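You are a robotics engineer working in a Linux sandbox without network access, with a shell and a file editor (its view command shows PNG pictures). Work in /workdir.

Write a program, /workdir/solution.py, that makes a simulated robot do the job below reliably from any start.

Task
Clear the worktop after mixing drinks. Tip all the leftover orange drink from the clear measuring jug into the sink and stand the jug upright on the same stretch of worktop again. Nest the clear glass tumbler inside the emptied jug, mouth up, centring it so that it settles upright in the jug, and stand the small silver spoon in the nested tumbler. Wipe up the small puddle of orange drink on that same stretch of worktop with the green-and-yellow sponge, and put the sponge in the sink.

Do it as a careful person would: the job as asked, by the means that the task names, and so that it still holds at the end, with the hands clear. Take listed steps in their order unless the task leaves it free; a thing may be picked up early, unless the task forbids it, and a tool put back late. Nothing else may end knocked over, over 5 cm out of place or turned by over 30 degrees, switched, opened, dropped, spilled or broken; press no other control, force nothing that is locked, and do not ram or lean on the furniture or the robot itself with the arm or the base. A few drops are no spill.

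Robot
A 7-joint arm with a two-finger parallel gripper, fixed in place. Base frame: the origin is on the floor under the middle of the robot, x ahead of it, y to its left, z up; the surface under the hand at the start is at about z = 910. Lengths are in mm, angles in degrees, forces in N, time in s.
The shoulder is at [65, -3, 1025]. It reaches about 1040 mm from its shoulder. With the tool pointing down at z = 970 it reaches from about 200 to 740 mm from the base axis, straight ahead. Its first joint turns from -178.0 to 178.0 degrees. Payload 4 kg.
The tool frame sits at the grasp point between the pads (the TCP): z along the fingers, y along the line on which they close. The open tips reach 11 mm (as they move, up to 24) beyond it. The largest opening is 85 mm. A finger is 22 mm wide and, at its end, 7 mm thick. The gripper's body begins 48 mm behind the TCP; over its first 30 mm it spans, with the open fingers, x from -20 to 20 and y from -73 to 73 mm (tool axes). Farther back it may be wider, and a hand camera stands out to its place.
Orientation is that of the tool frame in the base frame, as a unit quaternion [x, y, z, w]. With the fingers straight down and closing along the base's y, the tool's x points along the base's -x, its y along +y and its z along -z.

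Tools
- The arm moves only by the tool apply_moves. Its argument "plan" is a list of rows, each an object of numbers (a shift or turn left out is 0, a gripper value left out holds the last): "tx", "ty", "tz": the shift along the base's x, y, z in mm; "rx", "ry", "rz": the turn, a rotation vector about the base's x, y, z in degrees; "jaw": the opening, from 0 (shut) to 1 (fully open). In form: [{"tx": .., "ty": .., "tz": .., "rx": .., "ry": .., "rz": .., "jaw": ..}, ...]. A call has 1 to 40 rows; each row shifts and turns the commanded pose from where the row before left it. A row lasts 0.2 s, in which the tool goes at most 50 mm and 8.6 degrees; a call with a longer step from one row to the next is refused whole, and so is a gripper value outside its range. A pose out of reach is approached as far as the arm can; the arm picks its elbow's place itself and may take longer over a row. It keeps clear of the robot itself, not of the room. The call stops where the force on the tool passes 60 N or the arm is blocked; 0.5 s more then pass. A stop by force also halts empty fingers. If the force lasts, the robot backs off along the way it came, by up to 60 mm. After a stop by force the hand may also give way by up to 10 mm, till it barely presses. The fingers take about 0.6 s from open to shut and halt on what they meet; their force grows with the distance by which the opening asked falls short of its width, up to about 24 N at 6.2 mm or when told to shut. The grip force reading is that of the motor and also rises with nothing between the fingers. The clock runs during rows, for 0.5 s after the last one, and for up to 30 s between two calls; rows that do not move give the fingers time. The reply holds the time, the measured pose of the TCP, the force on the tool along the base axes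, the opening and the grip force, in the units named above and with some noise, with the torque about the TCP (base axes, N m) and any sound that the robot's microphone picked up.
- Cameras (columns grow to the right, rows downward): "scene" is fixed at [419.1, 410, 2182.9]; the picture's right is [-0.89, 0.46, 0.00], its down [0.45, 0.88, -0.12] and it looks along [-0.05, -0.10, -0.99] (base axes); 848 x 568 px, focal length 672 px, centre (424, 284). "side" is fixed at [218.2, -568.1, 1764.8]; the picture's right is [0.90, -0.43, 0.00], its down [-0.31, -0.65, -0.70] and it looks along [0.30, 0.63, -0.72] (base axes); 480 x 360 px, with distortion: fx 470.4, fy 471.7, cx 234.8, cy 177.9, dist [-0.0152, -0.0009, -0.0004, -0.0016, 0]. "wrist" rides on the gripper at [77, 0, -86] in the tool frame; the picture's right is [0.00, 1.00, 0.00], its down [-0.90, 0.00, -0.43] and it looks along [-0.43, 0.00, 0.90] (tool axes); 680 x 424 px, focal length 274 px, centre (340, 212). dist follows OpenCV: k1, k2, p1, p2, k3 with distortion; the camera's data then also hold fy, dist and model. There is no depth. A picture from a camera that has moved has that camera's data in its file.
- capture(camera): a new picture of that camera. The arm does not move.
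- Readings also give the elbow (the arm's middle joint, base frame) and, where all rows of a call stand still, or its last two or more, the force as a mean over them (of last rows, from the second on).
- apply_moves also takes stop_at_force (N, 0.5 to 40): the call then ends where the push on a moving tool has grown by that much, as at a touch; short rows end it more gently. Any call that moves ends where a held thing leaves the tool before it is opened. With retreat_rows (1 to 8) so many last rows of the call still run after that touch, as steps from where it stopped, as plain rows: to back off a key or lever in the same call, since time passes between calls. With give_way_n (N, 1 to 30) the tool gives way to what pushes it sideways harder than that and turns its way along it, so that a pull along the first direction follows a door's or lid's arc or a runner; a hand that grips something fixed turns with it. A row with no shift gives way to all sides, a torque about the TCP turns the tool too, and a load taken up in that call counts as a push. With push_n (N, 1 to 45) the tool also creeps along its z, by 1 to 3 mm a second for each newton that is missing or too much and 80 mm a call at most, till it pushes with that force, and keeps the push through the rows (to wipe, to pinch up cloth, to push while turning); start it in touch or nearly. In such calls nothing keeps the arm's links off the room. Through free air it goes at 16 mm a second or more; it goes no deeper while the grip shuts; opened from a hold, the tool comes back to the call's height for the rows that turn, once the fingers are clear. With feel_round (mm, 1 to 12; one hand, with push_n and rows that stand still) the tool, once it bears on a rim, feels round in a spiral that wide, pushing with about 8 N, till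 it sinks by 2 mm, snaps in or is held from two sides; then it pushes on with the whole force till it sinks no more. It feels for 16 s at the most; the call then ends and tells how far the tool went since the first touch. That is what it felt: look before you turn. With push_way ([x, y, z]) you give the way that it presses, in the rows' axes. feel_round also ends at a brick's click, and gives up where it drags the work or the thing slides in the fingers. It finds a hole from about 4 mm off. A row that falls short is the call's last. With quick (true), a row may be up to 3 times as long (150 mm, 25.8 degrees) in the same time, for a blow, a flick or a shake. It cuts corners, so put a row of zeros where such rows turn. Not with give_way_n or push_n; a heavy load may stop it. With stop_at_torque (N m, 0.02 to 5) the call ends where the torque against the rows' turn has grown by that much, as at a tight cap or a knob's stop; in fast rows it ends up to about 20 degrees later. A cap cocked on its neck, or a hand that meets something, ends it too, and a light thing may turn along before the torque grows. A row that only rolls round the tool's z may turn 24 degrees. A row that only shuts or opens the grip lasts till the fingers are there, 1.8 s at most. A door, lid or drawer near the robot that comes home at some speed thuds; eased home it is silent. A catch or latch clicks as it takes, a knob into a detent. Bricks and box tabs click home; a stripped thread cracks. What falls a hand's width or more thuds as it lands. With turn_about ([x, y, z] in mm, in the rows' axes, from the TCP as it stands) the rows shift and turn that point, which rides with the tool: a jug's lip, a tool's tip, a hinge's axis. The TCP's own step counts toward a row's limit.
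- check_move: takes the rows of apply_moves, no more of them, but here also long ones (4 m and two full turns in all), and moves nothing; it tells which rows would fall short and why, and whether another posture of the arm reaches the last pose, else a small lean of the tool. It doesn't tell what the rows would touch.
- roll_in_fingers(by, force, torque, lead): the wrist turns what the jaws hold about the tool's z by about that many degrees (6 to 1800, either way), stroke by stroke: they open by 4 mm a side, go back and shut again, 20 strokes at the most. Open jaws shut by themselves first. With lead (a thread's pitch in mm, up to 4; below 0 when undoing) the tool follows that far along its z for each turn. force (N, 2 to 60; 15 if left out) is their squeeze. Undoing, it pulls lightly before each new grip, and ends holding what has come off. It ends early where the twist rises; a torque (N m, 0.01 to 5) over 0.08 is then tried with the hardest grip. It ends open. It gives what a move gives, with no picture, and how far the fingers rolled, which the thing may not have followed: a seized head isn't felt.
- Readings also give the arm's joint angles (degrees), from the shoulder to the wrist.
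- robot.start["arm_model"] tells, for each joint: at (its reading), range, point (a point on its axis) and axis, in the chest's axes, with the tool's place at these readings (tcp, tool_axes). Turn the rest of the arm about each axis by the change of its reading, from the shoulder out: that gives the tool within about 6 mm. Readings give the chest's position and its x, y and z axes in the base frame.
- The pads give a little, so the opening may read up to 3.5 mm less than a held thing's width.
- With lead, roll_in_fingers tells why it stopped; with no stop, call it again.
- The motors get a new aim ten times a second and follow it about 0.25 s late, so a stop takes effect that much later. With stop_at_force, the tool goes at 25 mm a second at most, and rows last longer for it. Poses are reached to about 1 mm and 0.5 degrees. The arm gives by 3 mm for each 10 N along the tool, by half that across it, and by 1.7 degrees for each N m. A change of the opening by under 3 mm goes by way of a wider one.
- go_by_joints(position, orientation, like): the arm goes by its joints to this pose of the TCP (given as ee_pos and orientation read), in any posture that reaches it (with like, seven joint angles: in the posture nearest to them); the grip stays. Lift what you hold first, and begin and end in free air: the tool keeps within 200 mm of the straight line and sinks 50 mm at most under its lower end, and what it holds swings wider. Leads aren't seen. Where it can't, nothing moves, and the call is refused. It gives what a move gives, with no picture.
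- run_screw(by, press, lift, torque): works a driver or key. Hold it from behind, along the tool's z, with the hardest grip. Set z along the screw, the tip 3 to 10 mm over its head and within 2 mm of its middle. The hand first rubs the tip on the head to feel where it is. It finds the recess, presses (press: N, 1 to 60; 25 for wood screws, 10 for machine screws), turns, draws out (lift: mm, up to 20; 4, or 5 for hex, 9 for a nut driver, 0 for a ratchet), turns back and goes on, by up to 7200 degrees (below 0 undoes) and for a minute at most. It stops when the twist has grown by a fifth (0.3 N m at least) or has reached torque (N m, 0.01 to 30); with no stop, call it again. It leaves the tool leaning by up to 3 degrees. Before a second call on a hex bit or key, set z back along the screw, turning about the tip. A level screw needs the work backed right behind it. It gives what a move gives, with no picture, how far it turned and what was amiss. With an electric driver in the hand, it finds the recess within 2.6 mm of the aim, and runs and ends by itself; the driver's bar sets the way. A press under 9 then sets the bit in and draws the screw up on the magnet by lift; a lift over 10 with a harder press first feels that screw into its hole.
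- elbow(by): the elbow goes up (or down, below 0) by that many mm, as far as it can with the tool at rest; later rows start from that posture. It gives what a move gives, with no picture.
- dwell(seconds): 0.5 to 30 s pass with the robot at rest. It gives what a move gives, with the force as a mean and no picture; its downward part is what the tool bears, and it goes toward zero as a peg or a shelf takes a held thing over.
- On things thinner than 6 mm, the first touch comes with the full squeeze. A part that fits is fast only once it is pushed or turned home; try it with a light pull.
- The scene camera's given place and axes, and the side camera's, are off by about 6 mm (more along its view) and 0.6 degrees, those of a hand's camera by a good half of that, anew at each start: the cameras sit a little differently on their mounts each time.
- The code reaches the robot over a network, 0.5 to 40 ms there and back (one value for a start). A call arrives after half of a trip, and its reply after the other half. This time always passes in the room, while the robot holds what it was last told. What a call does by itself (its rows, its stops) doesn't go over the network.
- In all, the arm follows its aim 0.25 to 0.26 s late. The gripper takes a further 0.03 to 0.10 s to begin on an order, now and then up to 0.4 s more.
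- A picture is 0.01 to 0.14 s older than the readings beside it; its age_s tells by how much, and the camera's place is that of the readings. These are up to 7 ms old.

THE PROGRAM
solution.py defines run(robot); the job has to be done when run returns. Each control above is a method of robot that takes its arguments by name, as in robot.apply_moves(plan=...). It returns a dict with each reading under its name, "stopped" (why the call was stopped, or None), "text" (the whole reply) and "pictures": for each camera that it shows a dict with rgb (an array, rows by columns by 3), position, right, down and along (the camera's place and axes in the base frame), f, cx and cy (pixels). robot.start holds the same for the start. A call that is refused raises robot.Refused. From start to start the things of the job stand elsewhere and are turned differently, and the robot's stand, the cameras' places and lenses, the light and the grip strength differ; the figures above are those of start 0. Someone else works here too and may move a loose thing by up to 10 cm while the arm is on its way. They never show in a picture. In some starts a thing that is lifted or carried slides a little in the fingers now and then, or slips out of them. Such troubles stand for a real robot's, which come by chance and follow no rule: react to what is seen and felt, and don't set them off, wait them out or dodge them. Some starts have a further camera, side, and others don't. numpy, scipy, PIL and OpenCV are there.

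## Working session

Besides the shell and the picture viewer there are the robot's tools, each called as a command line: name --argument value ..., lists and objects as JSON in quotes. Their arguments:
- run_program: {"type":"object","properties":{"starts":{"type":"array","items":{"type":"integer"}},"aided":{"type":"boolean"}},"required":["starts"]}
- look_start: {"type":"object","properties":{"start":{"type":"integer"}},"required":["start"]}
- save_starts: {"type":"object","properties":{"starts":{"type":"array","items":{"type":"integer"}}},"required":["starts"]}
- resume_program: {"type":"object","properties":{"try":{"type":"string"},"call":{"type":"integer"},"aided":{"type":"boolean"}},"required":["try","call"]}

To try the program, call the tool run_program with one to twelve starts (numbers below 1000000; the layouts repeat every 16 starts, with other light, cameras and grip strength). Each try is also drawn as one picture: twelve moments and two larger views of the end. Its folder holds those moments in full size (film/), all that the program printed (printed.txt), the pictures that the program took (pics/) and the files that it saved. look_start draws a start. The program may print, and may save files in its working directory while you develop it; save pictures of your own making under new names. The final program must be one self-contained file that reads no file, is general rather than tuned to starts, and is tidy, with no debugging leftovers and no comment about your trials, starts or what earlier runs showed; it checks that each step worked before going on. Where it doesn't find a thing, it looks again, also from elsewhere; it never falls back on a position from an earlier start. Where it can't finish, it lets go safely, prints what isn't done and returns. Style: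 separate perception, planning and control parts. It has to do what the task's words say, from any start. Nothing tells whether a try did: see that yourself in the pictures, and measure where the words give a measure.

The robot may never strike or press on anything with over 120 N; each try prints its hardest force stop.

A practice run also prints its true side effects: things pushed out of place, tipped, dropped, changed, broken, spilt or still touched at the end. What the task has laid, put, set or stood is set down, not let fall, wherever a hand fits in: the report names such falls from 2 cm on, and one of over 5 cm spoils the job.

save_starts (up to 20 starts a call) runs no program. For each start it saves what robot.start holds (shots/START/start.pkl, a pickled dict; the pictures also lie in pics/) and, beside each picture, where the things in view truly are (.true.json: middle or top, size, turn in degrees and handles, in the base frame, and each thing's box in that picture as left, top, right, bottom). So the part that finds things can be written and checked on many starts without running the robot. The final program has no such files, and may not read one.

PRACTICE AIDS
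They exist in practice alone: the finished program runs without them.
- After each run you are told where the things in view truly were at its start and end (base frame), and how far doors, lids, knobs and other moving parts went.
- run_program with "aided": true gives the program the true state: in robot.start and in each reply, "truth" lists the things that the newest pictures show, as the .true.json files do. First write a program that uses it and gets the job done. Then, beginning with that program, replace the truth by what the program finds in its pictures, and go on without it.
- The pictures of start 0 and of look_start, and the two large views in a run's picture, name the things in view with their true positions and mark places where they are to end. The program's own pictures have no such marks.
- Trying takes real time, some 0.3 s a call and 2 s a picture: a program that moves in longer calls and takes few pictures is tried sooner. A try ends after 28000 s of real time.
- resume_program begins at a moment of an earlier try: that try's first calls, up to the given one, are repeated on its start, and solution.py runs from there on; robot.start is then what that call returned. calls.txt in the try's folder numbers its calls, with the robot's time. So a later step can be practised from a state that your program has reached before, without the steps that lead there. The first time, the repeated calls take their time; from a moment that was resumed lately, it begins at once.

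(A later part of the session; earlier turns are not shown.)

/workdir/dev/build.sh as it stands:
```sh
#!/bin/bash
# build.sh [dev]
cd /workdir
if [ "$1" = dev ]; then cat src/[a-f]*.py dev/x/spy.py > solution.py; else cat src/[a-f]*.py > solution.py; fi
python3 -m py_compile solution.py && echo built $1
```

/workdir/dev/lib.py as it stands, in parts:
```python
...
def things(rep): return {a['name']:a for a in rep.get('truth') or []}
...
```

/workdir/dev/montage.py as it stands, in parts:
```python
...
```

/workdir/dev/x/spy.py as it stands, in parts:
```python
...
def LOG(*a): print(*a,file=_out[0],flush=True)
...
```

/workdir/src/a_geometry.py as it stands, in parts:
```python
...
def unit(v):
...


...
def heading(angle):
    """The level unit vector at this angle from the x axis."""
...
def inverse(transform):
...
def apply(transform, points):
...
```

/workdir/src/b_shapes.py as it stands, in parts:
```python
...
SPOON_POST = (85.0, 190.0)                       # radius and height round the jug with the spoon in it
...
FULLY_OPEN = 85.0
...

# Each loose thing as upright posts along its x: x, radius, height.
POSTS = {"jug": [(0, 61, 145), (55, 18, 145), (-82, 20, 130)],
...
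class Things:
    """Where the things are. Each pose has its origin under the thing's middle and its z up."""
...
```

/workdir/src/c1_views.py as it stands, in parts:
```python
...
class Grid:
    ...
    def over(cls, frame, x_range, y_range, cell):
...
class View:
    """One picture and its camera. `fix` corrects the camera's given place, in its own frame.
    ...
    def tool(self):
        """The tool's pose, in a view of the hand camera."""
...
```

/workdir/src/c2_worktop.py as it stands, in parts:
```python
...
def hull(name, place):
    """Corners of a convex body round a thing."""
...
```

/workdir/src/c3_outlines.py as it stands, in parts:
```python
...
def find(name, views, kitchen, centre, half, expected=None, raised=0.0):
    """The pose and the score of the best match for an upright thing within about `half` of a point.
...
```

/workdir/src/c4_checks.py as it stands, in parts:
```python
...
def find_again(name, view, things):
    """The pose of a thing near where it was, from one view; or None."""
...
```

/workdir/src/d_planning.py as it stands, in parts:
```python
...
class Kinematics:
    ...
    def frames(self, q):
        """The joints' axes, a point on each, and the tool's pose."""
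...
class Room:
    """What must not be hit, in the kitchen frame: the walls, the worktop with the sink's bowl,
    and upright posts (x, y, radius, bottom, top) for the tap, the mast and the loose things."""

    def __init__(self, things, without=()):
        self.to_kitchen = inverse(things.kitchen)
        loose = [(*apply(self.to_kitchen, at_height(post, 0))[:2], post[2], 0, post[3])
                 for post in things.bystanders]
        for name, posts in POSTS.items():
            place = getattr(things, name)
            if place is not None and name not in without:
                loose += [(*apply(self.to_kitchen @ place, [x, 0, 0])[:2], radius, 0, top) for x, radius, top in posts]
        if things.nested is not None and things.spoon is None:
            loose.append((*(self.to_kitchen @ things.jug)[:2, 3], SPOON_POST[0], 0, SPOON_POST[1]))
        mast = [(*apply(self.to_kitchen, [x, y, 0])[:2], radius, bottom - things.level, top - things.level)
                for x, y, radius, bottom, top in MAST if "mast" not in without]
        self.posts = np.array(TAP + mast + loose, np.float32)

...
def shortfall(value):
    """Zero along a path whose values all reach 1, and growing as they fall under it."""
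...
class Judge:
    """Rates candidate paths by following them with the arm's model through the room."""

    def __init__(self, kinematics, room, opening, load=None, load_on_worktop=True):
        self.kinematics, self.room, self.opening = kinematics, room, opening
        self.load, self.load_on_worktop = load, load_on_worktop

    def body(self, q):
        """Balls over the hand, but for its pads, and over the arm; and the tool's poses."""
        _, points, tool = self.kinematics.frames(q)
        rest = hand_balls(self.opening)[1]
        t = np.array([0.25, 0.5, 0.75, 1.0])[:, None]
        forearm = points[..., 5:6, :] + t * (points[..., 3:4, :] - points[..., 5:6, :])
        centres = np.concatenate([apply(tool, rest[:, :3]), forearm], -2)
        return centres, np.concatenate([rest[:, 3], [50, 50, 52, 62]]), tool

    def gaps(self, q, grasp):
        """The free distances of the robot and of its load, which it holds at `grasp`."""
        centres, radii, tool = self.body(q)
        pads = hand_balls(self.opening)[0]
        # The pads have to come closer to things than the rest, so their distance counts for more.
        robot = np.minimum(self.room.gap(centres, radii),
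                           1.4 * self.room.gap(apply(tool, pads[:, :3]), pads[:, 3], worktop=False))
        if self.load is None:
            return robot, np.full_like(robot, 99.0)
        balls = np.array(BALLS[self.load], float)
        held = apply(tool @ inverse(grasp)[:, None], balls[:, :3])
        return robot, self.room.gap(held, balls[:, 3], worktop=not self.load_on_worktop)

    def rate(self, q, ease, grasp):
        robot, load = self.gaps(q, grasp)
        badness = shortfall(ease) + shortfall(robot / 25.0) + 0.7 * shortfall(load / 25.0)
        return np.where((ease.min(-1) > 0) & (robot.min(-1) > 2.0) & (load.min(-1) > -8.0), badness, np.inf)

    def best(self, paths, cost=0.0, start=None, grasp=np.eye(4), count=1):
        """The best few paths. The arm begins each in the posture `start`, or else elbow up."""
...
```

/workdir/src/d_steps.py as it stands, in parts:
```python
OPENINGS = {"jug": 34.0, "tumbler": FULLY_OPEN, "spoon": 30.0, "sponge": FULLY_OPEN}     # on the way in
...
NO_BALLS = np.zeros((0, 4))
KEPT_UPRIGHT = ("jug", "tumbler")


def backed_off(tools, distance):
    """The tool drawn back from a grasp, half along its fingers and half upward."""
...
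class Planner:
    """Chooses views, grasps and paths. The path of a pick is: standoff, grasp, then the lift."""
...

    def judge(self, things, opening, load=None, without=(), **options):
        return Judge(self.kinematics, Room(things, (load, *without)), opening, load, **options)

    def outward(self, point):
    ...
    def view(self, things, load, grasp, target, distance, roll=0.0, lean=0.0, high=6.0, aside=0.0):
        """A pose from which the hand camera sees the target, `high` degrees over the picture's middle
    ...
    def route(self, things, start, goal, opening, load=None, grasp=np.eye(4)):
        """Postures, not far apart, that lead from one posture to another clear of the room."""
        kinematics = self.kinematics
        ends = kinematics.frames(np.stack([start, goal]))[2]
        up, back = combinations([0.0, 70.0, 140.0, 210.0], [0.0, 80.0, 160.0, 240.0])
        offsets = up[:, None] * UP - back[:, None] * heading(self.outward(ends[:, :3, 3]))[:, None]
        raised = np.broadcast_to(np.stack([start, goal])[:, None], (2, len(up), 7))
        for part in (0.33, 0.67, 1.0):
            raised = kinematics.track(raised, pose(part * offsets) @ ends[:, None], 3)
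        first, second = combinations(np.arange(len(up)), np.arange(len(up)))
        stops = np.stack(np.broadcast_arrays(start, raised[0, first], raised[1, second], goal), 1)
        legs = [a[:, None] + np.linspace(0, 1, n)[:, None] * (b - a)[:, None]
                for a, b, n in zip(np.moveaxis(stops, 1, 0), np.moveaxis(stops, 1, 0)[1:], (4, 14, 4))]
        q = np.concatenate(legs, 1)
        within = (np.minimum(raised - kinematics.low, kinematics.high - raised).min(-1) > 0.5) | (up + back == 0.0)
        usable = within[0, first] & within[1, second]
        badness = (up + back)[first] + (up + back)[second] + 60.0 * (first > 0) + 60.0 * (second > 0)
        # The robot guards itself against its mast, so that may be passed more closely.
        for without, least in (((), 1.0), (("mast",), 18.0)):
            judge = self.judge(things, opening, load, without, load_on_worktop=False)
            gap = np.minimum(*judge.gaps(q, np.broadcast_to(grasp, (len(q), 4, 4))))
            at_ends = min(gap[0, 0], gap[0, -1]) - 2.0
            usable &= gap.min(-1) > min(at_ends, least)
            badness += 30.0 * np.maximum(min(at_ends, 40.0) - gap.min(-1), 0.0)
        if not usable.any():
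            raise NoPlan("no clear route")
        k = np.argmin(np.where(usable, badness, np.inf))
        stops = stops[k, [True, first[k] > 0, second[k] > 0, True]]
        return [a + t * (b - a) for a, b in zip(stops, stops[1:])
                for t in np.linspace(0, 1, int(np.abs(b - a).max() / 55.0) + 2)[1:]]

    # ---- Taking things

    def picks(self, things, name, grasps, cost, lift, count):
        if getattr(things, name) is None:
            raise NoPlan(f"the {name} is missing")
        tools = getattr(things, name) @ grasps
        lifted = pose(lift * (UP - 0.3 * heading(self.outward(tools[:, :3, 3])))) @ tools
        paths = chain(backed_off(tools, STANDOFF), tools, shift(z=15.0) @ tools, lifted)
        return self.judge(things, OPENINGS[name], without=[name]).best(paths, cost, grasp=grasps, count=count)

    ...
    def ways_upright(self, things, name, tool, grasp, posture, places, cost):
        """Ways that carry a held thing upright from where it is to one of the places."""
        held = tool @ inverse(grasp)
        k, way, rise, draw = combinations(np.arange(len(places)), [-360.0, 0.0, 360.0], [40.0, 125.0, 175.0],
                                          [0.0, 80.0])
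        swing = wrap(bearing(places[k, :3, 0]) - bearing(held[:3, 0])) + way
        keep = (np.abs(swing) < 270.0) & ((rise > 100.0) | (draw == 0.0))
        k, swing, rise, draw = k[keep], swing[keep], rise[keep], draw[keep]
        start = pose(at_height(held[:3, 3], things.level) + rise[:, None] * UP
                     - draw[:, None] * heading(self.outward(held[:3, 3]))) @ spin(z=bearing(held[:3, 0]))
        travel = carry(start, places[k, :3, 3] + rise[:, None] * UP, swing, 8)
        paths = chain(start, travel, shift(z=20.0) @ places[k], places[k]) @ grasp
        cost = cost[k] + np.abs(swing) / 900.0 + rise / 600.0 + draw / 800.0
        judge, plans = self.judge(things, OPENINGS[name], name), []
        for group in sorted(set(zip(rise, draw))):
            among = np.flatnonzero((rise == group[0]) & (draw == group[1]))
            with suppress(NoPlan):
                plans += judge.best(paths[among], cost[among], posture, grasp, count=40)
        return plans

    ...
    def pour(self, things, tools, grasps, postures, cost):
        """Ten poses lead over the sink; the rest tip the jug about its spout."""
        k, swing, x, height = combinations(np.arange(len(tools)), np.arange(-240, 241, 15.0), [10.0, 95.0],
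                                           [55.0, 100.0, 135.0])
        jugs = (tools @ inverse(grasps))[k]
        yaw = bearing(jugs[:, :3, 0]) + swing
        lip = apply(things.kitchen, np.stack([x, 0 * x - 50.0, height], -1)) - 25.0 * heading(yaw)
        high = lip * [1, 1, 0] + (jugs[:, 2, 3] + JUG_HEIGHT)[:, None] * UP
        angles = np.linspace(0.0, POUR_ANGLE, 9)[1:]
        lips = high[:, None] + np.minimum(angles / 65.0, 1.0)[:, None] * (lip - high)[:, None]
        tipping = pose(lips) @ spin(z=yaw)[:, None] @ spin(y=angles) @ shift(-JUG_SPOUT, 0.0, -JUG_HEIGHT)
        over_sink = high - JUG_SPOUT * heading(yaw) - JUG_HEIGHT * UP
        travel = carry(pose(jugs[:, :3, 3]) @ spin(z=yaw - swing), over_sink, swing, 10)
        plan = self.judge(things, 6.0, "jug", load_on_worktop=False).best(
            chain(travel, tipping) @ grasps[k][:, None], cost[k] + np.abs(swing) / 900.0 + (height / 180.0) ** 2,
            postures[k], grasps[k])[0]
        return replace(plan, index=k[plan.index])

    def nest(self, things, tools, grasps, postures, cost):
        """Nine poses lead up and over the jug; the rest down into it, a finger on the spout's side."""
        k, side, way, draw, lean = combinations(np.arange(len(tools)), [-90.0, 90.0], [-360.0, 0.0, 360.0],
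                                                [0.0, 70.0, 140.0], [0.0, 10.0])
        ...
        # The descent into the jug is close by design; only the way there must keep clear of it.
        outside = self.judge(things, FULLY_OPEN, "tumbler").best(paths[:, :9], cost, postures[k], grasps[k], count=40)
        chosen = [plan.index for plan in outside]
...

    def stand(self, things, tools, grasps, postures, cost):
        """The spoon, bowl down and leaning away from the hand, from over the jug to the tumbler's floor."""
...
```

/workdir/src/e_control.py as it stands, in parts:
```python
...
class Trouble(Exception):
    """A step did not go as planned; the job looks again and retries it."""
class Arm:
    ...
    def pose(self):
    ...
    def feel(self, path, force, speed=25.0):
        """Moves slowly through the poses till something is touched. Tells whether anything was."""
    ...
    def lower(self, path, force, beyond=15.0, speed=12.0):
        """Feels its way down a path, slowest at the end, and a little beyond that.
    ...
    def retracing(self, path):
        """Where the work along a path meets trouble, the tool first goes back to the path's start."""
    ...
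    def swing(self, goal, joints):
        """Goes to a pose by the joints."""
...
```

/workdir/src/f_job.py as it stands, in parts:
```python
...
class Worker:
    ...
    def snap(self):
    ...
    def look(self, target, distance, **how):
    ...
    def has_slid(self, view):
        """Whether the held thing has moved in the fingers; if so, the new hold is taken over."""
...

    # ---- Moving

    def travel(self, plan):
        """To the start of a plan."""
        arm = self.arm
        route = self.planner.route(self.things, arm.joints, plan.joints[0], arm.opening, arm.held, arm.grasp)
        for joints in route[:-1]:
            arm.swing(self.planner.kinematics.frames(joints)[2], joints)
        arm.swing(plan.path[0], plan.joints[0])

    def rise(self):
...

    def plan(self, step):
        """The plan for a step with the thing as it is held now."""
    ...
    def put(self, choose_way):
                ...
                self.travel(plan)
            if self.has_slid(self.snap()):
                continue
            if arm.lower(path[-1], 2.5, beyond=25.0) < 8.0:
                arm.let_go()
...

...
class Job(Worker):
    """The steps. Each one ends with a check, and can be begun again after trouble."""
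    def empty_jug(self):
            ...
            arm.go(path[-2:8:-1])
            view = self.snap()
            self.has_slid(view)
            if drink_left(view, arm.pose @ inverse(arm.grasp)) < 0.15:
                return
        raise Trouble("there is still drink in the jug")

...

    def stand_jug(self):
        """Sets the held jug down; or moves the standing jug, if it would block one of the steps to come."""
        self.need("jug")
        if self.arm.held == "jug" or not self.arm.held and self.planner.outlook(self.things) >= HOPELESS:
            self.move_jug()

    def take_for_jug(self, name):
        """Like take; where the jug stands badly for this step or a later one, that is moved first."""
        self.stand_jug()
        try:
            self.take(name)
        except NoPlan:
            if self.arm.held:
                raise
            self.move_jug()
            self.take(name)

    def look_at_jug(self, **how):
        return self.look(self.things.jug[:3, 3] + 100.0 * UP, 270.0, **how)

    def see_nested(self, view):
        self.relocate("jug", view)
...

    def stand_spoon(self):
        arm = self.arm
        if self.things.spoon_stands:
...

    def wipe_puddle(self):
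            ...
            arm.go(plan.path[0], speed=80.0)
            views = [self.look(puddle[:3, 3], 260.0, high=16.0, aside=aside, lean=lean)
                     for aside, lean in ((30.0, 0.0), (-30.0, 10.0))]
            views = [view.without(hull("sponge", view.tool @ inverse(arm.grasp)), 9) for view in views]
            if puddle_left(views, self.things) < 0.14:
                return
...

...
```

```bash
cd /workdir; cp -r src dev/src_020; python3 - <<'E'
import sys; sys.path.insert(0,'dev'); from sub import sub
sub('d_steps.py','''KEPT_UPRIGHT = ("jug", "tumbler")
''','')
sub('b_shapes.py','''# Each loose thing as upright posts along its x''','''KEPT_UPRIGHT = ("jug", "tumbler")
STRAY = 100.0                                    # how far someone may have moved a thing since it was seen

# Each loose thing as upright posts along its x''')
sub('d_planning.py','''    and upright posts (x, y, radius, bottom, top) for the tap, the mast and the loose things."""

    def __init__(self, things, without=()):''','''    and upright posts (x, y, radius, bottom, top) for the tap, the mast and the loose things.
    The things that can be knocked over are widened by `stray`."""

    def __init__(self, things, without=(), stray=0.0):''')
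sub('d_planning.py','''            place = getattr(things, name)
            if place is not None and name not in without:
                loose += [(*apply(self.to_kitchen @ place, [x, 0, 0])[:2], radius, 0, top) for x, radius, top in posts]
        if things.nested is not None and things.spoon is None:
            loose.append((*(self.to_kitchen @ things.jug)[:2, 3], SPOON_POST[0], 0, SPOON_POST[1]))''','''            place, more = getattr(things, name), stray * (name in KEPT_UPRIGHT)
            if place is not None and name not in without:
                loose += [(*apply(self.to_kitchen @ place, [x, 0, 0])[:2], radius + more, 0, top)
                          for x, radius, top in posts]
        if things.nested is not None and things.spoon is None:
            loose.append((*(self.to_kitchen @ things.jug)[:2, 3], SPOON_POST[0] + stray, 0, SPOON_POST[1]))''')
sub('d_planning.py','''    """Rates candidate paths by following them with the arm's model through the room."""

    def __init__(self, kinematics, room, opening, load=None, load_on_worktop=True):
        self.kinematics, self.room, self.opening = kinematics, room, opening
        self.load, self.load_on_worktop = load, load_on_worktop
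''','''    """Rates candidate paths by following them with the arm's model through the room.
    A wary judge also minds the places to which someone may have moved a thing."""

    def __init__(self, kinematics, things, opening, load=None, without=(), load_on_worktop=True, wary=False):
        self.kinematics, self.opening, self.wary = kinematics, opening, wary
        self.room, self.widened = (Room(things, (load, *without), stray) for stray in (0.0, STRAY))
        self.load, self.load_on_worktop = load, load_on_worktop
''')
sub('d_planning.py','''    def gaps(self, q, grasp):
        """The free distances of the robot and of its load, which it holds at `grasp`."""''','''    def gaps(self, room, q, grasp):
        """The free distances of the robot and of its load, which it holds at `grasp`."""''')
sub('d_planning.py','''        robot = np.minimum(self.room.gap(centres, radii),
                           1.4 * self.room.gap(apply(tool, pads[:, :3]), pads[:, 3], worktop=False))''','''        robot = np.minimum(room.gap(centres, radii), 1.4 * room.gap(apply(tool, pads[:, :3]), pads[:, 3], worktop=False))''')
sub('d_planning.py','''        return robot, self.room.gap(held, balls[:, 3], worktop=not self.load_on_worktop)

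    def rate(self, q, ease, grasp):
        robot, load = self.gaps(q, grasp)
        badness = shortfall(ease) + shortfall(robot / 25.0) + 0.7 * shortfall(load / 25.0)
''','''        return robot, room.gap(held, balls[:, 3], worktop=not self.load_on_worktop)

    def exposure(self, q, grasp):
        """How many postures of each path would meet a thing that has been moved."""
        return (np.minimum(*self.gaps(self.widened, q, grasp)) < 5.0).sum(-1)

    def rate(self, q, ease, grasp):
        robot, load = self.gaps(self.room, q, grasp)
        badness = shortfall(ease) + shortfall(robot / 25.0) + 0.7 * shortfall(load / 25.0)
        if self.wary:
            badness += 0.15 * self.exposure(q, grasp)
''')
sub('d_steps.py','''    def judge(self, things, opening, load=None, without=(), **options):
        return Judge(self.kinematics, Room(things, (load, *without)), opening, load, **options)
''','''    def judge(self, *arguments, **options):
        return Judge(self.kinematics, *arguments, **options)
''')
sub('d_steps.py','''        # The robot guards itself against its mast, so that may be passed more closely.
        for without, least in (((), 1.0), (("mast",), 18.0)):
            judge = self.judge(things, opening, load, without, load_on_worktop=False)
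            gap = np.minimum(*judge.gaps(q, np.broadcast_to(grasp, (len(q), 4, 4))))
            at_ends = min(gap[0, 0], gap[0, -1]) - 2.0
            usable &= gap.min(-1) > min(at_ends, least)
            badness += 30.0 * np.maximum(min(at_ends, 40.0) - gap.min(-1), 0.0)
''','''        # The robot guards itself against its mast, so that may be passed more closely.
        for without, least in (((), 1.0), (("mast",), 18.0)):
            judge = self.judge(things, opening, load, without, load_on_worktop=False)
            gap = np.minimum(*judge.gaps(judge.room, q, grasp[None]))
            at_ends = min(gap[0, 0], gap[0, -1]) - 2.0
            usable &= gap.min(-1) > min(at_ends, least)
            badness += 30.0 * np.maximum(min(at_ends, 40.0) - gap.min(-1), 0.0)
        badness += 350.0 * np.sqrt(judge.exposure(legs[1], grasp[None]))
''')
sub('d_steps.py','''    # ---- Taking things
''','''    def exposed(self, things, posture, opening, load, grasp):
        """Whether the arm would meet a thing there, had someone moved it."""
        return self.judge(things, opening, load, ["mast"]).exposure(posture[None, None], grasp[None])[0] > 0

    # ---- Taking things
''')
sub('d_steps.py','''        judge, plans = self.judge(things, OPENINGS[name], name), []''','''        judge, plans = self.judge(things, OPENINGS[name], name, wary=True), []''')
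sub('d_steps.py','''        plan = self.judge(things, 6.0, "jug", load_on_worktop=False).best(''','''        plan = self.judge(things, 6.0, "jug", load_on_worktop=False, wary=True).best(''')
sub('d_steps.py','''        outside = self.judge(things, FULLY_OPEN, "tumbler").best(paths[:, :9], cost, postures[k], grasps[k], count=40)''','''        outside = self.judge(things, FULLY_OPEN, "tumbler", wary=True).best(
            paths[:, :9], cost, postures[k], grasps[k], count=40)''')
E
cat src/c3_outlines.py | sed -n '1,400p'; grep -n "def hull" -A14 src/*.py; grep -n "def without" -A12 src/c1_views.py
```

```text
def lines(flat, seen, cell):
    """Thin bright lines: their strength, and its parts along twice their direction."""
    grey = blur_where(log_grey(flat), seen, 1.1 / cell)
    xx, xy, yy = (-cv2.Sobel(grey, cv2.CV_32F, *order, ksize=3) for order in ((2, 0), (1, 1), (0, 2)))
    return levelled(np.dstack([0.5 * (xx + yy), xx - yy, 2 * xy]), seen, cell, 0.02)


def streaks(flat, seen, cell):
    """Fine lines, bright or dark, in the channels of `lines`."""
    x, y = (cv2.Sobel(blur(log_grey(flat), 0.6), cv2.CV_32F, *order, ksize=3) for order in ((1, 0), (0, 1)))
    xx, xy, yy = (blur(product, 0.8 / cell) for product in (x * x, x * y, y * y))
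    return np.dstack([0.0 * x, xx - yy, 2 * xy]) * (shrink(seen, 2) / (xx + yy + 0.02))[..., None]


def glass_rim(flat, seen, cell):
    """Dark lines, with glints on them or not."""
    return 0.75 * streaks(flat, seen, cell) - 0.8 * lines(flat, seen, cell)


def contours(flat, seen, cell):
    """Steps in any colour and either way, in the channels of `lines`."""
    smooth = np.log(blur(flat, 1.1 / cell) + 12.0)
    x, y = (cv2.Sobel(smooth, cv2.CV_32F, *order, ksize=3) for order in ((1, 0), (0, 1)))
    xx, xy, yy = (product.mean(-1) for product in (x * x, x * y, y * y))
    cue = np.dstack([0.0 * xx, xx - yy, 2 * xy]) / np.sqrt(xx + yy + 1e-6)[..., None]
    return levelled(cue, np.ones_like(seen), cell, 0.05) * seen[..., None]


def edges(image, seen, cell):
    """Steps up to something brighter."""
    smooth = blur_where(image, seen, 1.1 / cell)
    return levelled(np.dstack([cv2.Sobel(smooth, cv2.CV_32F, *order, ksize=3) for order in ((1, 0), (0, 1))]),
                    seen, cell, 0.1)


def levelled(cue, seen, cell, floor):
    """Evens a cue out, so that glare counts no more than a faint but clear line."""
    power = (cue ** 2).sum(-1)
    scale = np.sqrt(0.5 * power + 0.5 * blur_where(power, seen, 5.0 / cell) + floor ** 2)
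    return cue * (shrink(seen, 2) / scale)[..., None]


def greenness(flat):
    return np.log(flat[..., 1] + 8.0) - np.log(np.maximum(flat[..., 0], flat[..., 2]) + 8.0)


def silver_edges(flat, seen, cell):
    """Steps up to something bright that is not wood."""
    green = greenness(blur(flat, 1.2 / cell))
    wood = opened(green < np.median(green[seen]) - 0.08, round(3.0 / cell)) if seen.any() else seen
    silver = np.log(flat[..., 1] + 12.0) + 2.0 * greenness(flat)
    return edges(silver, seen, cell) * ~grown(wood, round(5.0 / cell))[..., None]


@dataclass
class Outline:
    """A closed curve on a thing, and the cue by which it shows. It looks the same again after a
    turn by `period`, and is tried in turns of `step`."""
    points: np.ndarray
    cue: callable
    step: float = 1.0
    period: float = 1.0
    weights: np.ndarray = 1.0


def resampled(corners, spacing=2.0):
    corners = np.concatenate([corners, corners[:1]])
    run = np.concatenate([[0.0], np.cumsum(np.linalg.norm(np.diff(corners, axis=0), axis=1))])
    marks = np.linspace(0.0, run[-1], int(run[-1] / spacing), endpoint=False)
    return np.column_stack([np.interp(marks, run, column) for column in corners.T])


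def mirrored(half):
    half = np.array(half, float)
    return resampled(np.concatenate([half, half[::-1][1:-1] * [1, -1, 1]]))


def rim(height, angles, radii):
    around = np.arange(0.0, 181.0, 2.0)
    return mirrored(np.interp(around, angles, radii)[:, None] * heading(around) + height * UP)


OUTLINES = {
    "jug": Outline(rim(JUG_HEIGHT - 0.5, [0, 4, 8, 12, 16, 20, 24, 28, 36, 45],
                       [70.7, 69.4, 66.9, 64.7, 62.9, 61.6, 60.5, 59.7, 59.1, 58.8]),
                   lines, 12.0, 360.0),
    "tumbler": Outline(rim(TUMBLER_HEIGHT - 0.5, [0], [38.4]), glass_rim),
    "spoon": Outline(mirrored([(94.5, 0, 13), (93, 6, 13), (88, 12, 13), (80, 16.5, 13), (71, 19, 13), (62, 19.7, 13),
                               (53, 18.5, 13), (45, 15, 13), (39, 9.5, 13), (35, 4.5, 13), (27, 3.5, 13.5),
                               (0, 3.8, 11.5), (-26, 4.6, 7.5), (-57, 5.6, 4), (-89, 6, 2), (-93, 4, 2),
                               (-94.5, 0, 2)]),
                     silver_edges, 3.0, 360.0),
    "sponge": Outline(mirrored(np.array([(1, 0, 1), (1, 0.85, 1), (0.9, 1, 1), (-0.9, 1, 1), (-1, 0.85, 1), (-1, 0, 1)])
                               * SPONGE_SIZE * [0.5, 0.5, 1.0]),
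                      lambda flat, *rest: edges(np.clip(greenness(flat), 0.05, 0.4) * 2.0, *rest), 6.0, 180.0)}

SPOON_EDGE = OUTLINES["spoon"].points
SPOON_ENDS = (SPOON_EDGE[:, 0] > 33.0) | (SPOON_EDGE[:, 0] < -88.0)

# What shows of a thing in the fingers: outline, mm to a pixel, weight.
IN_HAND = {"jug": [(OUTLINES["jug"], 0.6, 1.0),
                   (Outline(rim(8.0, [0], [48.5]), lambda flat, *rest: -edges(log_grey(flat), *rest)), 0.45, 0.5)],
           "tumbler": [(Outline(rim(TUMBLER_HEIGHT - 0.5, [0], [38.9]), glass_rim), 0.35, 1.0),
                       (Outline(rim(TUMBLER_FLOOR, [0], [32.5]), streaks), 0.6, 1.0)],
           "spoon": [(Outline(SPOON_EDGE, contours, weights=np.where(SPOON_ENDS, 1.0, 0.25)), 0.8, 1.0)]}


@dataclass
class Layer:
    """A cue over a raster, where the raster can be trusted, and how points in the room fall on it."""
    cue: np.ndarray
    seen: np.ndarray
    project: callable


def picture_layer(view, outline, cell):
    """The cue in the picture itself, whose pixels are about `cell` wide on the thing."""
    return Layer(outline.cue(view.rgb, view.clear > 0, cell), shrink(view.clear, 2).astype(np.float32), view.project)


def flat_layer(view, outline, grid, z, kitchen=None):
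    """The cue as it would lie on the level z; given the kitchen, only where the stone is behind it."""
    flat, seen = view.flatten(grid, z)
    if kitchen is not None:
        seen &= on_stone(kitchen, view.lift(view.project(grid.points(z)), kitchen[2, 3]), 4.0)

    def project(points):
        rays = points - view.place
        return grid.index(view.place + rays * (z - view.place[2]) / np.minimum(rays[..., 2:], -1.0))

    return Layer(outline.cue(flat, seen, grid.cell), shrink(seen, 2).astype(np.float32), project)


def wanted(cells, channels):
    """What a cue's channels should be along a closed curve: for edges two, for lines three."""
    along = np.roll(cells, -1, -2) - np.roll(cells, 1, -2)
    clockwise = (cells[..., 0] * along[..., 1]).sum(-1)[..., None] < 0
    y, x = np.moveaxis(along, -1, 0) * np.where(clockwise, -1.0, 1.0) / (np.linalg.norm(along, axis=-1) + 1e-6)
    return np.stack([-x, y] if channels == 2 else [0.9 + 0 * x, 0.9 * (x * x - y * y), -1.8 * x * y], -1)


def likeness(outline, layers, poses):
    """By how many standard deviations the outline matches better than by chance, in each pose."""
    weights = np.broadcast_to(outline.weights, len(outline.points)).astype(np.float32)
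    points, match, seen = apply(poses, outline.points), 0.0, 0.3 * weights @ weights
    for layer in layers:
        cells = layer.project(points).astype(np.float32)
        match = match + (sample(layer.cue, cells, 0.0) * wanted(cells, layer.cue.shape[-1])).sum(-1) @ weights
        seen = seen + sample(layer.seen, cells, 0.0) @ weights ** 2
    return match / np.sqrt(0.5 * seen)


def sweep(outline, layers, grid, level, count):
    """The best few poses on a level, apart from one another, out of all on the raster."""
    side = int(np.abs(outline.points[:, :2]).max() * 1.2 / grid.cell) + 1
    cue = sum(layer.cue for layer in layers) / np.sqrt(sum(layer.seen for layer in layers) + 0.3)[..., None]
    best, yaws = np.full(cue.shape[:2], -np.inf, np.float32), np.zeros(cue.shape[:2])
    cue = np.pad(cue, ((side, side), (side, side), (0, 0)))
    for yaw in np.arange(0.0, outline.period, outline.step):
        cells = apply(spin(z=yaw), outline.points)[:, :2] / grid.cell + side
        kernel = np.zeros((2 * side + 1, 2 * side + 1, cue.shape[-1]), np.float32)
        kernel[tuple(np.rint(cells).astype(int).T[::-1])] = wanted(cells, cue.shape[-1])
        scores = cv2.matchTemplate(cue, kernel, cv2.TM_CCORR)
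        yaws[scores > best], best = yaw, np.maximum(scores, best)
    for _ in range(count):
        row, column = np.unravel_index(np.argmax(best), best.shape)
        yield pose(grid.place(column, row, level)) @ spin(z=yaws[row, column])
        cv2.circle(best, (int(column), int(row)), 10, -1e9, -1)


def find(name, views, kitchen, centre, half, expected=None, raised=0.0):
    """The pose and the score of the best match for an upright thing within about `half` of a point.
    A match at the expected pose, or else turned as expected, is preferred to one that is only a little better."""
    outline, level = OUTLINES[name], kitchen[2, 3] + raised
    grid, z = Grid.around(centre, half + 60.0, 1.2), level + outline.points[:, 2].mean()
    layers = [flat_layer(view, outline, grid, z, kitchen if name == "spoon" else None) for view in views]
    twist = outline.step / 3.0 if outline.period > outline.step else 0.0

    def polish(start):
        return climb(lambda poses: likeness(outline, layers, poses), start, [1.2, 1.2, 0, 0, 0, twist])

    found, score = max(map(polish, sweep(outline, layers, grid, level, 5)), key=lambda result: result[1])
    if expected is None:
        return found, score
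    yaw = bearing(expected[:3, 0])
    for start in (expected, found):
        kept, kept_score = polish(pose(at_height(start[:3, 3], level)) @ spin(z=yaw))
        if kept_score > score - 2.5 and apart(kept, found) > 25.0 or kept_score >= score:
            return kept, kept_score
    return found @ spin(z=outline.period * np.round((yaw - bearing(found[:3, 0])) / outline.period)), score


def find_in_hand(name, view, tool, grasp):
    """How a thing sits in the fingers now, which it may have slid and turned between; and the score."""
    if name == "spoon":
        view = copy(view)
        view.correct(view.fix, margin=1)
    pinch = shift(z=fingertip(view.opening) - 5.0)
    pads = tool @ pinch
    parts = [(outline, [picture_layer(view, outline, cell)], weight) for outline, cell, weight in IN_HAND[name]]
    # The spoon's depth shows only in its size, which reflections blur; a change of it takes more proof.
    per_mm, per_degree = ([1, 3, 12], [2, 3, 2]) if name == "spoon" else ([1, 3, 1], [2, 1, 2])

    def score(poses):
        slid = inverse(pads) @ poses @ grasp @ pinch
        doubt = np.linalg.norm(slid[..., :3, 3] * per_mm, axis=-1) \
            + np.linalg.norm(turn_vector(slid[..., :3, :3]) * per_degree, axis=-1)
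        return sum(weight * likeness(outline, layers, poses) for outline, layers, weight in parts) - doubt / 25.0

    x, z, angle = combinations(np.arange(-16.0, 17.0, 2.0), np.arange(-6.0, 23.0, 2.0), np.arange(-30.0, 31.0, 2.0))
    slides, thing = pads @ shift(x, 0.0, z) @ spin(y=angle), inverse(grasp @ pinch)
    starts = [pads, *slides[np.argsort(-score(slides @ thing))[:8]]]
    held, best = max((climb(score, start, np.ones(6), thing, reach=1, rounds=6, shrinking=1.25)
                      for start in starts), key=lambda result: result[1])
    return inverse(held) @ tool, best
src/c2_worktop.py:99:def hull(name, place):
src/c2_worktop.py-100-    """Corners of a convex body round a thing."""
src/c2_worktop.py-101-    ring = heading(np.arange(0, 360, 30.0))
src/c2_worktop.py-102-    return apply(place, np.concatenate([[x, 0, z] + radius * ring for x, radius, top in POSTS[name] for z in (0, top)]))
src/c2_worktop.py-103-
src/c2_worktop.py-104-
src/c2_worktop.py-105-def circles(mask):
src/c2_worktop.py-106-    """A few circles (column, row, radius) that cover a mask closely."""
src/c2_worktop.py-107-    labels, count = ndimage.label(mask)
src/c2_worktop.py-108-    for label in range(1, count + 1):
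src/c2_worktop.py-109-        cells = np.argwhere(labels == label)[:, ::-1].astype(np.float32)
src/c2_worktop.py-110-        along = cells @ np.linalg.svd(cells - cells.mean(0), full_matrices=False)[2][0]
src/c2_worktop.py-111-        length = np.ptp(along) + 1.0
src/c2_worktop.py-112-        pieces = max(1, int(length / max(len(cells) / length, 12.0)))
src/c2_worktop.py-113-        piece = ((along - along.min()) / length * pieces).astype(int)
107:    def without(self, corners, margin=2):
108-        view = copy(self)
109-        view.clear = self.clear.copy()
110-        if (apply(inverse(self.camera), corners)[:, 2] > 5.0).all():
111-            view.hide(corners, margin)
112-        return view
113-
114-    @property
115-    def place(self):
116-        return self.camera[:3, 3]
117-
118-    @property
119-    def tool(self):
```

```bash
cd /workdir/dev; (time python3 tplan.py) 2>&1 | cut -c1-200
```

```text
0 jug b0.6 t30 | stand b2.4 [ 708. -146.] | tumbler b0.8 t0 | spoon b0.3 t10 | back b0.4 | sponge b0.0 t0 t12 
1 jug b1.0 t30 | stand b2.0 [ 588. -206.] | tumbler b0.7 t0 | spoon b0.3 t10 | back b0.4 | sponge b0.3 t20 t11 
2 jug b1.1 t15 | stand b2.1 [ 628. -186.] | tumbler b0.3 t0 | spoon b0.9 t10 | back b0.4 | sponge b0.2 t20 t14 
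3 jug b0.9 t15 | stand b1.4 [ 648. -166.] | tumbler b0.3 t0 | spoon b0.4 t20 | back b0.4 | sponge b0.0 t0 t12 
4 jug b1.0 t30 | stand b3.6 [408.  34.] | tumbler b0.7 t10 | FETCH b0.4 t10 b0.7 | spoon b0.5 t10 | back b0.5 | sponge b0.0 t0 t14 
5 jug b0.9 t30 | stand b3.2 [ 588. -166.] | tumbler b0.6 t10 | FETCH b0.3 t7 b0.5 | spoon b0.3 t10 | back b0.5 | sponge b0.0 t0 t16 
6 jug b0.7 t40 | stand b4.1 [ 708. -206.] | FETCH b0.3 t20 b0.7 | tumbler b0.5 t0 | spoon b0.9 t10 | back b0.5 | sponge b0.7 t40 t17 
7 jug b0.5 t30 | stand b7.4 [548. -86.] | tumbler b0.8 t0 | FETCH b0.9 t7 b0.5 | spoon b0.3 t10 | back b0.4 | sponge b0.9 t30 t19 
8 jug b0.9 t40 | stand b2.3 [ 588. -206.] | FETCH b0.6 t37 b0.2 | tumbler b0.0 t0 | spoon b0.4 t20 | back b0.4 | sponge b0.0 t0 t20 
9 jug b0.6 t40 | stand b3.4 [ 788. -206.] | FETCH b0.3 t20 b0.5 | tumbler b0.5 t0 | spoon b0.3 t10 | back b0.4 | sponge b0.0 t0 t22 
10 jug b1.4 t30 | stand b3.2 [ 588. -206.] | tumbler b0.8 t0 | spoon b1.5 t22 | back b0.4 | sponge b0.1 t10 t13 
11 jug b0.5 t30 | stand b1.2 [ 608. -226.] | tumbler b0.0 t0 | spoon b0.3 t10 | back b0.4 | sponge b0.1 t10 t12 
12 jug b0.7 t15 | stand b1.6 [ 568. -186.] | tumbler b0.1 t0 | spoon b0.3 t10 | back b0.5 | sponge b0.3 t20 t12 
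13 jug b1.3 t4 | stand b0.8 [ 608. -146.] | tumbler b0.0 t0 | spoon b0.3 t10 | back b0.4 | sponge b0.2 t20 t15 
14 jug b1.1 t30 | stand b3.2 [ 588. -106.] | FETCH b0.5 t30 b0.9 | tumbler b0.5 t0 | spoon b0.3 t10 | back b0.5 | sponge b0.0 t0 t16 
15 FETCH b0.1 t15 b0.9 | jug b0.3 t15 | stand b3.3 [348.  34.] | FETCH b0.3 t20 b0.9 | tumbler b0.5 t0 | spoon b0.4 t10 | back b0.4 | sponge b0.1 t0 t26 

real	4m11.255s
user	4m9.703s
sys	0m1.452s
```

```bash
cd /workdir/dev; cat > watch.py <<'E'
from lib import *
rng=np.random.default_rng(0); rows=[]
for d in sorted(glob.glob('/workdir/runs/01[5-9]*/log.pkl'))[int(sys.argv[1])::4]:
    L=pickle.load(open(d,'rb')); w=85; T={}
    for i,(n,k,r) in enumerate(L):
        w=r.get('grip_width',w); T={**T,**things(r)}
        if 'wrist' not in r.get('pictures',{}) or not k.get('things') or 'survey' in k['tag']: continue
        th=Things(**k['things']); v=View(r['pictures']['wrist'],min(w,85),k['fix']); held=k['held']
        if held: v=v.without(hull(held,v.tool@inverse(k['grasp'])),9)
        for name in KEPT_UPRIGHT:
            p=getattr(th,name)
            if p is None or held==name or {'jug':'measuring jug'}.get(name,name) not in T: continue
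            t=T[{'jug':'measuring jug'}.get(name,name)]; c=np.array(t['centre'])
            if np.hypot(*(c-p[:3,3])[:2])>22 or abs(c[2]-(982 if name=='jug' else 956))>2: continue
            dist=np.hypot(*(v.tool[:3,3]-p[:3,3])[:2]); h=v.tool[2,3]-910
            if dist>330: continue
            t0=time.time(); pl,sc=find(name,[v],th.kitchen,p[:3,3],120.,p); e=np.hypot(*(pl-p)[:2,3]); t0=time.time()-t0
            q=pose(rng.uniform(50,100)*heading(rng.uniform(0,360)))@p; pl2,sc2=find(name,[v],th.kitchen,q[:3,3],120.,q); e2=np.hypot(*(pl2-p)[:2,3])
            rows.append((d.split('/')[-2],i,k['tag'],name,held,dist,h,sc,e,sc2,e2,t0))
pickle.dump(rows,open(f'/tmp/watch{sys.argv[1]}.pkl','wb'))
E
(timeout 560 python3 watch.py 0 & timeout 560 python3 watch.py 1; wait); python3 - <<'E'
import pickle,numpy as np
R=sum((pickle.load(open(f'/tmp/watch{i}.pkl','rb')) for i in (0,1)),[])
print(len(R),'t',np.mean([r[-1] for r in R]))
for name,thr in (('jug',10.5),('tumbler',11)):
    X=[r for r in R if r[3]==name]
    F=sorted([r for r in X if r[8]>25],key=lambda r:-r[7]); print(name,len(X),'wrong matches',len(F))
    for r in F[:6]: print('  ',r[:5],np.round(r[5:11],1))
    for lo,hi in ((0,80),(80,150),(150,220),(220,330)):
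        for hl,hh in((0,150),(150,500)):
            Y=[r for r in X if lo<=r[5]<hi and hl<=r[6]<hh]
            if Y: print('  dist',lo,hi,'h',hl,hh,len(Y),'found %.2f'%np.mean([r[9]>thr and r[10]<15 for r in Y]))
E
```

```text
664 t 0.41537525064973946
jug 486 wrong matches 148
   ('015_start47', 84, 'nest_tumbler/snap', 'jug', 'tumbler') [  1.4 259.5   7.6 130.6   6.5 134.4]
   ('018_start79', 219, 'wipe_puddle/wipe_puddle/look/snap', 'jug', 'sponge') [225.6 175.8   7.3 176.5   7.3 176.9]
   ('016_start52', 53, 'nest_tumbler/take_for_jug/take/pick_up/aimed/snap', 'jug', None) [176.4 151.4   7.3  80.9   7.2  80.9]
   ('017_start72', 113, 'stand_spoon/stand_spoon/snap', 'jug', 'spoon') [ 13.5 313.9   7.2 121.4   4.9 162.5]
   ('017_start65', 52, 'nest_tumbler/take_for_jug/take/pick_up/aimed/snap', 'jug', None) [151.8 151.9   7.2 170.    4.2 148.1]
   ('015_start47', 162, 'wipe_puddle/wipe_puddle/look/snap', 'jug', 'sponge') [212.2 176.3   6.9 163.3   4.6 110.4]
  dist 0 80 h 0 150 5 found 0.80
  dist 0 80 h 150 500 204 found 0.80
  dist 80 150 h 0 150 20 found 0.00
  dist 80 150 h 150 500 20 found 0.95
  dist 150 220 h 0 150 80 found 0.00
  dist 150 220 h 150 500 25 found 0.04
  dist 220 330 h 0 150 91 found 0.00
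  dist 220 330 h 150 500 41 found 0.00
tumbler 178 wrong matches 54
   ('018_start79', 24, 'empty_jug/take/pick_up/aimed/snap', 'tumbler', None) [232.  150.    8.1 147.9   8.6 240.2]
   ('017_start65', 24, 'empty_jug/take/pick_up/aimed/snap', 'tumbler', None) [113.9 188.6   7.7 125.7   7.9 125.6]
   ('015_start55', 53, 'empty_jug/take/pick_up/aimed/snap', 'tumbler', None) [129.9 188.4   7.6 144.9   7.7 144.6]
   ('016_start65', 24, 'empty_jug/take/pick_up/aimed/snap', 'tumbler', None) [113.6 188.8   7.4 125.5   6.4 199.1]
   ('015_start51', 22, 'empty_jug/take/pick_up/aimed/snap', 'tumbler', None) [172.9 188.3   7.3 182.9   5.3 106.6]
   ('015_start51', 24, 'empty_jug/take/pick_up/aimed/snap', 'tumbler', None) [177.4 152.2   7.3 181.7   3.3 131.2]
  dist 0 80 h 0 150 40 found 0.95
  dist 0 80 h 150 500 24 found 1.00
  dist 80 150 h 0 150 2 found 0.00
  dist 80 150 h 150 500 43 found 0.28
  dist 150 220 h 0 150 1 found 0.00
  dist 150 220 h 150 500 41 found 0.32
  dist 220 330 h 150 500 27 found 0.26
```

```bash
cd /workdir; python3 - <<'E'
import sys; sys.path.insert(0,'dev'); from sub import sub
sub('d_steps.py','''    def exposed(self, things, posture, opening, load, grasp):
        """Whether the arm would meet a thing there, had someone moved it."""
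        return self.judge(things, opening, load, ["mast"]).exposure(posture[None, None], grasp[None])[0] > 0

''','')
sub('d_steps.py','''        """Postures, not far apart, that lead from one posture to another clear of the room."""''','''        """Postures, not far apart, that lead from one posture to another clear of the room; and whether
        the last bit, from the last of them, goes straight down to where a moved thing might stand."""''')
sub('d_steps.py','''        stops = stops[k, [True, first[k] > 0, second[k] > 0, True]]
        return [a + t * (b - a) for a, b in zip(stops, stops[1:])
                for t in np.linspace(0, 1, int(np.abs(b - a).max() / 55.0) + 2)[1:]]''','''        stops = stops[k, [True, first[k] > 0, second[k] > 0, True]]
        route = [a + t * (b - a) for a, b in zip(stops, stops[1:])
                 for t in np.linspace(0, 1, int(np.abs(b - a).max() / 55.0) + 2)[1:]]
        return route[:-1], second[k] > 0 and judge.exposure(legs[2], grasp[None])[k] > 0''')
sub('f_job.py','''    # ---- Moving

    def travel(self, plan):
        """To the start of a plan."""
        arm = self.arm
        route = self.planner.route(self.things, arm.joints, plan.joints[0], arm.opening, arm.held, arm.grasp)
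        for joints in route[:-1]:
            arm.swing(self.planner.kinematics.frames(joints)[2], joints)
        arm.swing(plan.path[0], plan.joints[0])
''','''    def past_load(self, view):
        """The view without the part that the held thing covers."""
        arm = self.arm
        return view.without(hull(arm.held, view.tool @ inverse(arm.grasp)), 9) if arm.held else view

    def sees_moved(self, view):
        """Whether the view shows that the standing jug or tumbler has been moved; if so, its place is taken over."""
        for name in KEPT_UPRIGHT:
            before = getattr(self.things, name)
            if before is not None and name != self.arm.held:
                place = find_again(name, self.past_load(view), self.things)
                if place is not None and np.hypot(*(place - before)[:2, 3]) > 25.0:
                    setattr(self.things, name, place)
                    return True
        return False

    # ---- Moving

    def travel(self, plan):
        """To the start of a plan. Where that lies low beside the jug or the tumbler, it looks and feels its way down."""
        arm, goal, posture = self.arm, plan.path[0], plan.joints[0]
        route, exposed = self.planner.route(self.things, arm.joints, posture, arm.opening, arm.held, arm.grasp)
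        for joints in route:
            arm.swing(self.planner.kinematics.frames(joints)[2], joints)
        if not exposed:
            return arm.swing(goal, posture)
        with arm.retracing(np.stack([arm.aim, goal])):
            if self.sees_moved(self.snap()) or arm.feel(goal, 4.0):
                raise Trouble("something has come into the hand's way")
''')
sub('f_job.py','''            if self.has_slid(self.snap()):
                continue
            if arm.lower(path[-1], 2.5, beyond=25.0) < 8.0:''','''            view = self.snap()
            if self.has_slid(view) or self.sees_moved(view):
                continue
            if arm.lower(path[-1], 2.5, beyond=25.0) < 8.0:''')
sub('f_job.py','''            views = [self.look(puddle[:3, 3], 260.0, high=16.0, aside=aside, lean=lean)
                     for aside, lean in ((30.0, 0.0), (-30.0, 10.0))]
            views = [view.without(hull("sponge", view.tool @ inverse(arm.grasp)), 9) for view in views]
''','''            views = [self.past_load(self.look(puddle[:3, 3], 260.0, high=16.0, aside=aside, lean=lean))
                     for aside, lean in ((30.0, 0.0), (-30.0, 10.0))]
''')
E
sed -i "s/^EXTRA=.*/EXTRA=()/" dev/x/spy.py; dev/build.sh; awk 'length>120{print FILENAME": "FNR": "length}' src/*.py; grep -n "def apart" -A8 src/a_geometry.py
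```

```text
built
src/d_planning.py: 178: 121
src/f_job.py: 100: 121
84:def apart(a, b):
85-    """How far poses are from one another; a degree counts as 3 mm."""
86-    off = inverse(a) @ b
87-    return np.linalg.norm(off[..., :3, 3], axis=-1) + 3.0 * np.linalg.norm(turn_vector(off[..., :3, :3]), axis=-1)
88-
89-
90-def hand_down(yaw, tilt=0.0):
91-    """The tool pointing down with its camera toward `yaw`, the fingers leaning that way by `tilt`."""
92-    return spin(z=yaw) @ spin(y=-np.asarray(tilt, float)) @ spin(x=180.0)
```

```bash
cd /workdir; python3 - <<'E'
import sys; sys.path.insert(0,'dev'); from sub import sub
sub('d_planning.py','''        robot = np.minimum(room.gap(centres, radii), 1.4 * room.gap(apply(tool, pads[:, :3]), pads[:, 3], worktop=False))''','''        robot = np.minimum(room.gap(centres, radii),
                           1.4 * room.gap(apply(tool, pads[:, :3]), pads[:, 3], worktop=False))''')
sub('f_job.py','''Where that lies low beside the jug or the tumbler, it looks and feels its way down.''','''Where that is low beside the jug or the tumbler, it looks and feels its way.''')
p='dev/x/spy.py'; s=open(p).read()
s=s.replace('''    def stand_spoon(self):
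''','''    def stand_jug(self):
        if 'stray' in self.extra and self.arm.held=='jug' and not hasattr(self,'strayed'):
            self.strayed=True; P=self.planner; goal=apply(self.things.spoon,[-40,0,0])
            def places(things,name,space=None):
                pl,c=Planner.places(P,things,name); d=np.linalg.norm(pl[:,:3,3]-goal,axis=-1); return pl,c+np.abs(d-115)/40
            P.places=places
            try: Job.stand_jug(self)
            finally: del P.places
            LOG('!!! jug to spoon',np.linalg.norm(self.things.jug[:3,3]-goal)); return
        Job.stand_jug(self)
    def nest_tumbler(self):
        if 'stray0' in self.extra:
            self.extra.discard('stray0'); th=self.things; d=85*unit(th.jug[:3,3]-apply(th.kitchen,[400,-100,0])); th.jug=pose(d)@th.jug; LOG('!!! belief off by',d)
            self.stand_jug=lambda:None
            try: return Job.nest_tumbler(self)
            finally: del self.stand_jug
        Job.nest_tumbler(self)
    def stand_spoon(self):
        if 'stray' in self.extra and self.things.nested is not None:
            self.extra.discard('stray'); th=self.things; d=90*unit(th.jug[:3,3]-apply(th.spoon,[-40,0,0])); th.jug=pose(d)@th.jug; LOG('!!! belief off by',d)
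''',1)
s=s.replace("EXTRA=()","EXTRA=('stray0',)")
open(p,'w').write(s)
E
dev/build.sh dev; cat dev/digest.py | head -40
```

```text
built dev
import sys,re,glob
for r in sys.argv[1:]:
    f=sorted(glob.glob(f'/workdir/runs/*start{r}/dev.txt'))[-1]; L=open(f).read().split('\n'); S={}
    print('==',r); n=0
    for i,l in enumerate(L):
        m=re.match(r'(\d+) ',l)
        if m: n=int(m.group(1))
        m=re.match(r'   # find (\w+) (n\d) score ([\d.]+) at \[(.*?)\] (?:err \[(.*?)\] yaw (\S+))?',l)
        if m:
            e=[float(x) for x in (m.group(5) or '0 0 0').split()]; bad=(e[0]**2+e[1]**2)**.5>3.5 or (m.group(1) in('jug','spoon') and abs(float(m.group(6) or 0))>6)
            S.setdefault(m.group(1)+m.group(2),[]).append('%.0f%s'%(float(m.group(3)),'!(%.0f,%.0f,%s°)'%(e[0],e[1],m.group(6)) if bad else ''))
        m=re.match(r'   # find_in_hand (\w+) score (\S+) apart (\S+)',l)
        if m: S.setdefault('H'+m.group(1),[]).append('%.0f/%.0f'%(float(m.group(2)),float(m.group(3))))
        m=re.match(r'   # (drink_left|spoon_scores|puddle_left) (\S+)',l)
        if m: S.setdefault(m.group(1),[]).append(m.group(2))
        if l.startswith('!!!') or 'sound' in l.lower(): print('  ',n,l[:230])
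        m=re.match(r'   MOVED (.*?) \[(.*?)\] -> \[(.*?)\](.*)',l)
        if m:
            a,b=[[float(x) for x in m.group(k).split(',')] for k in (2,3)]
            if ((a[0]-b[0])**2+(a[1]-b[1])**2)**.5>6 or a[2]-b[2]>26: print('  ',n,l.strip())
    print('   '+' | '.join(k+' '+' '.join(v) for k,v in S.items()))
```

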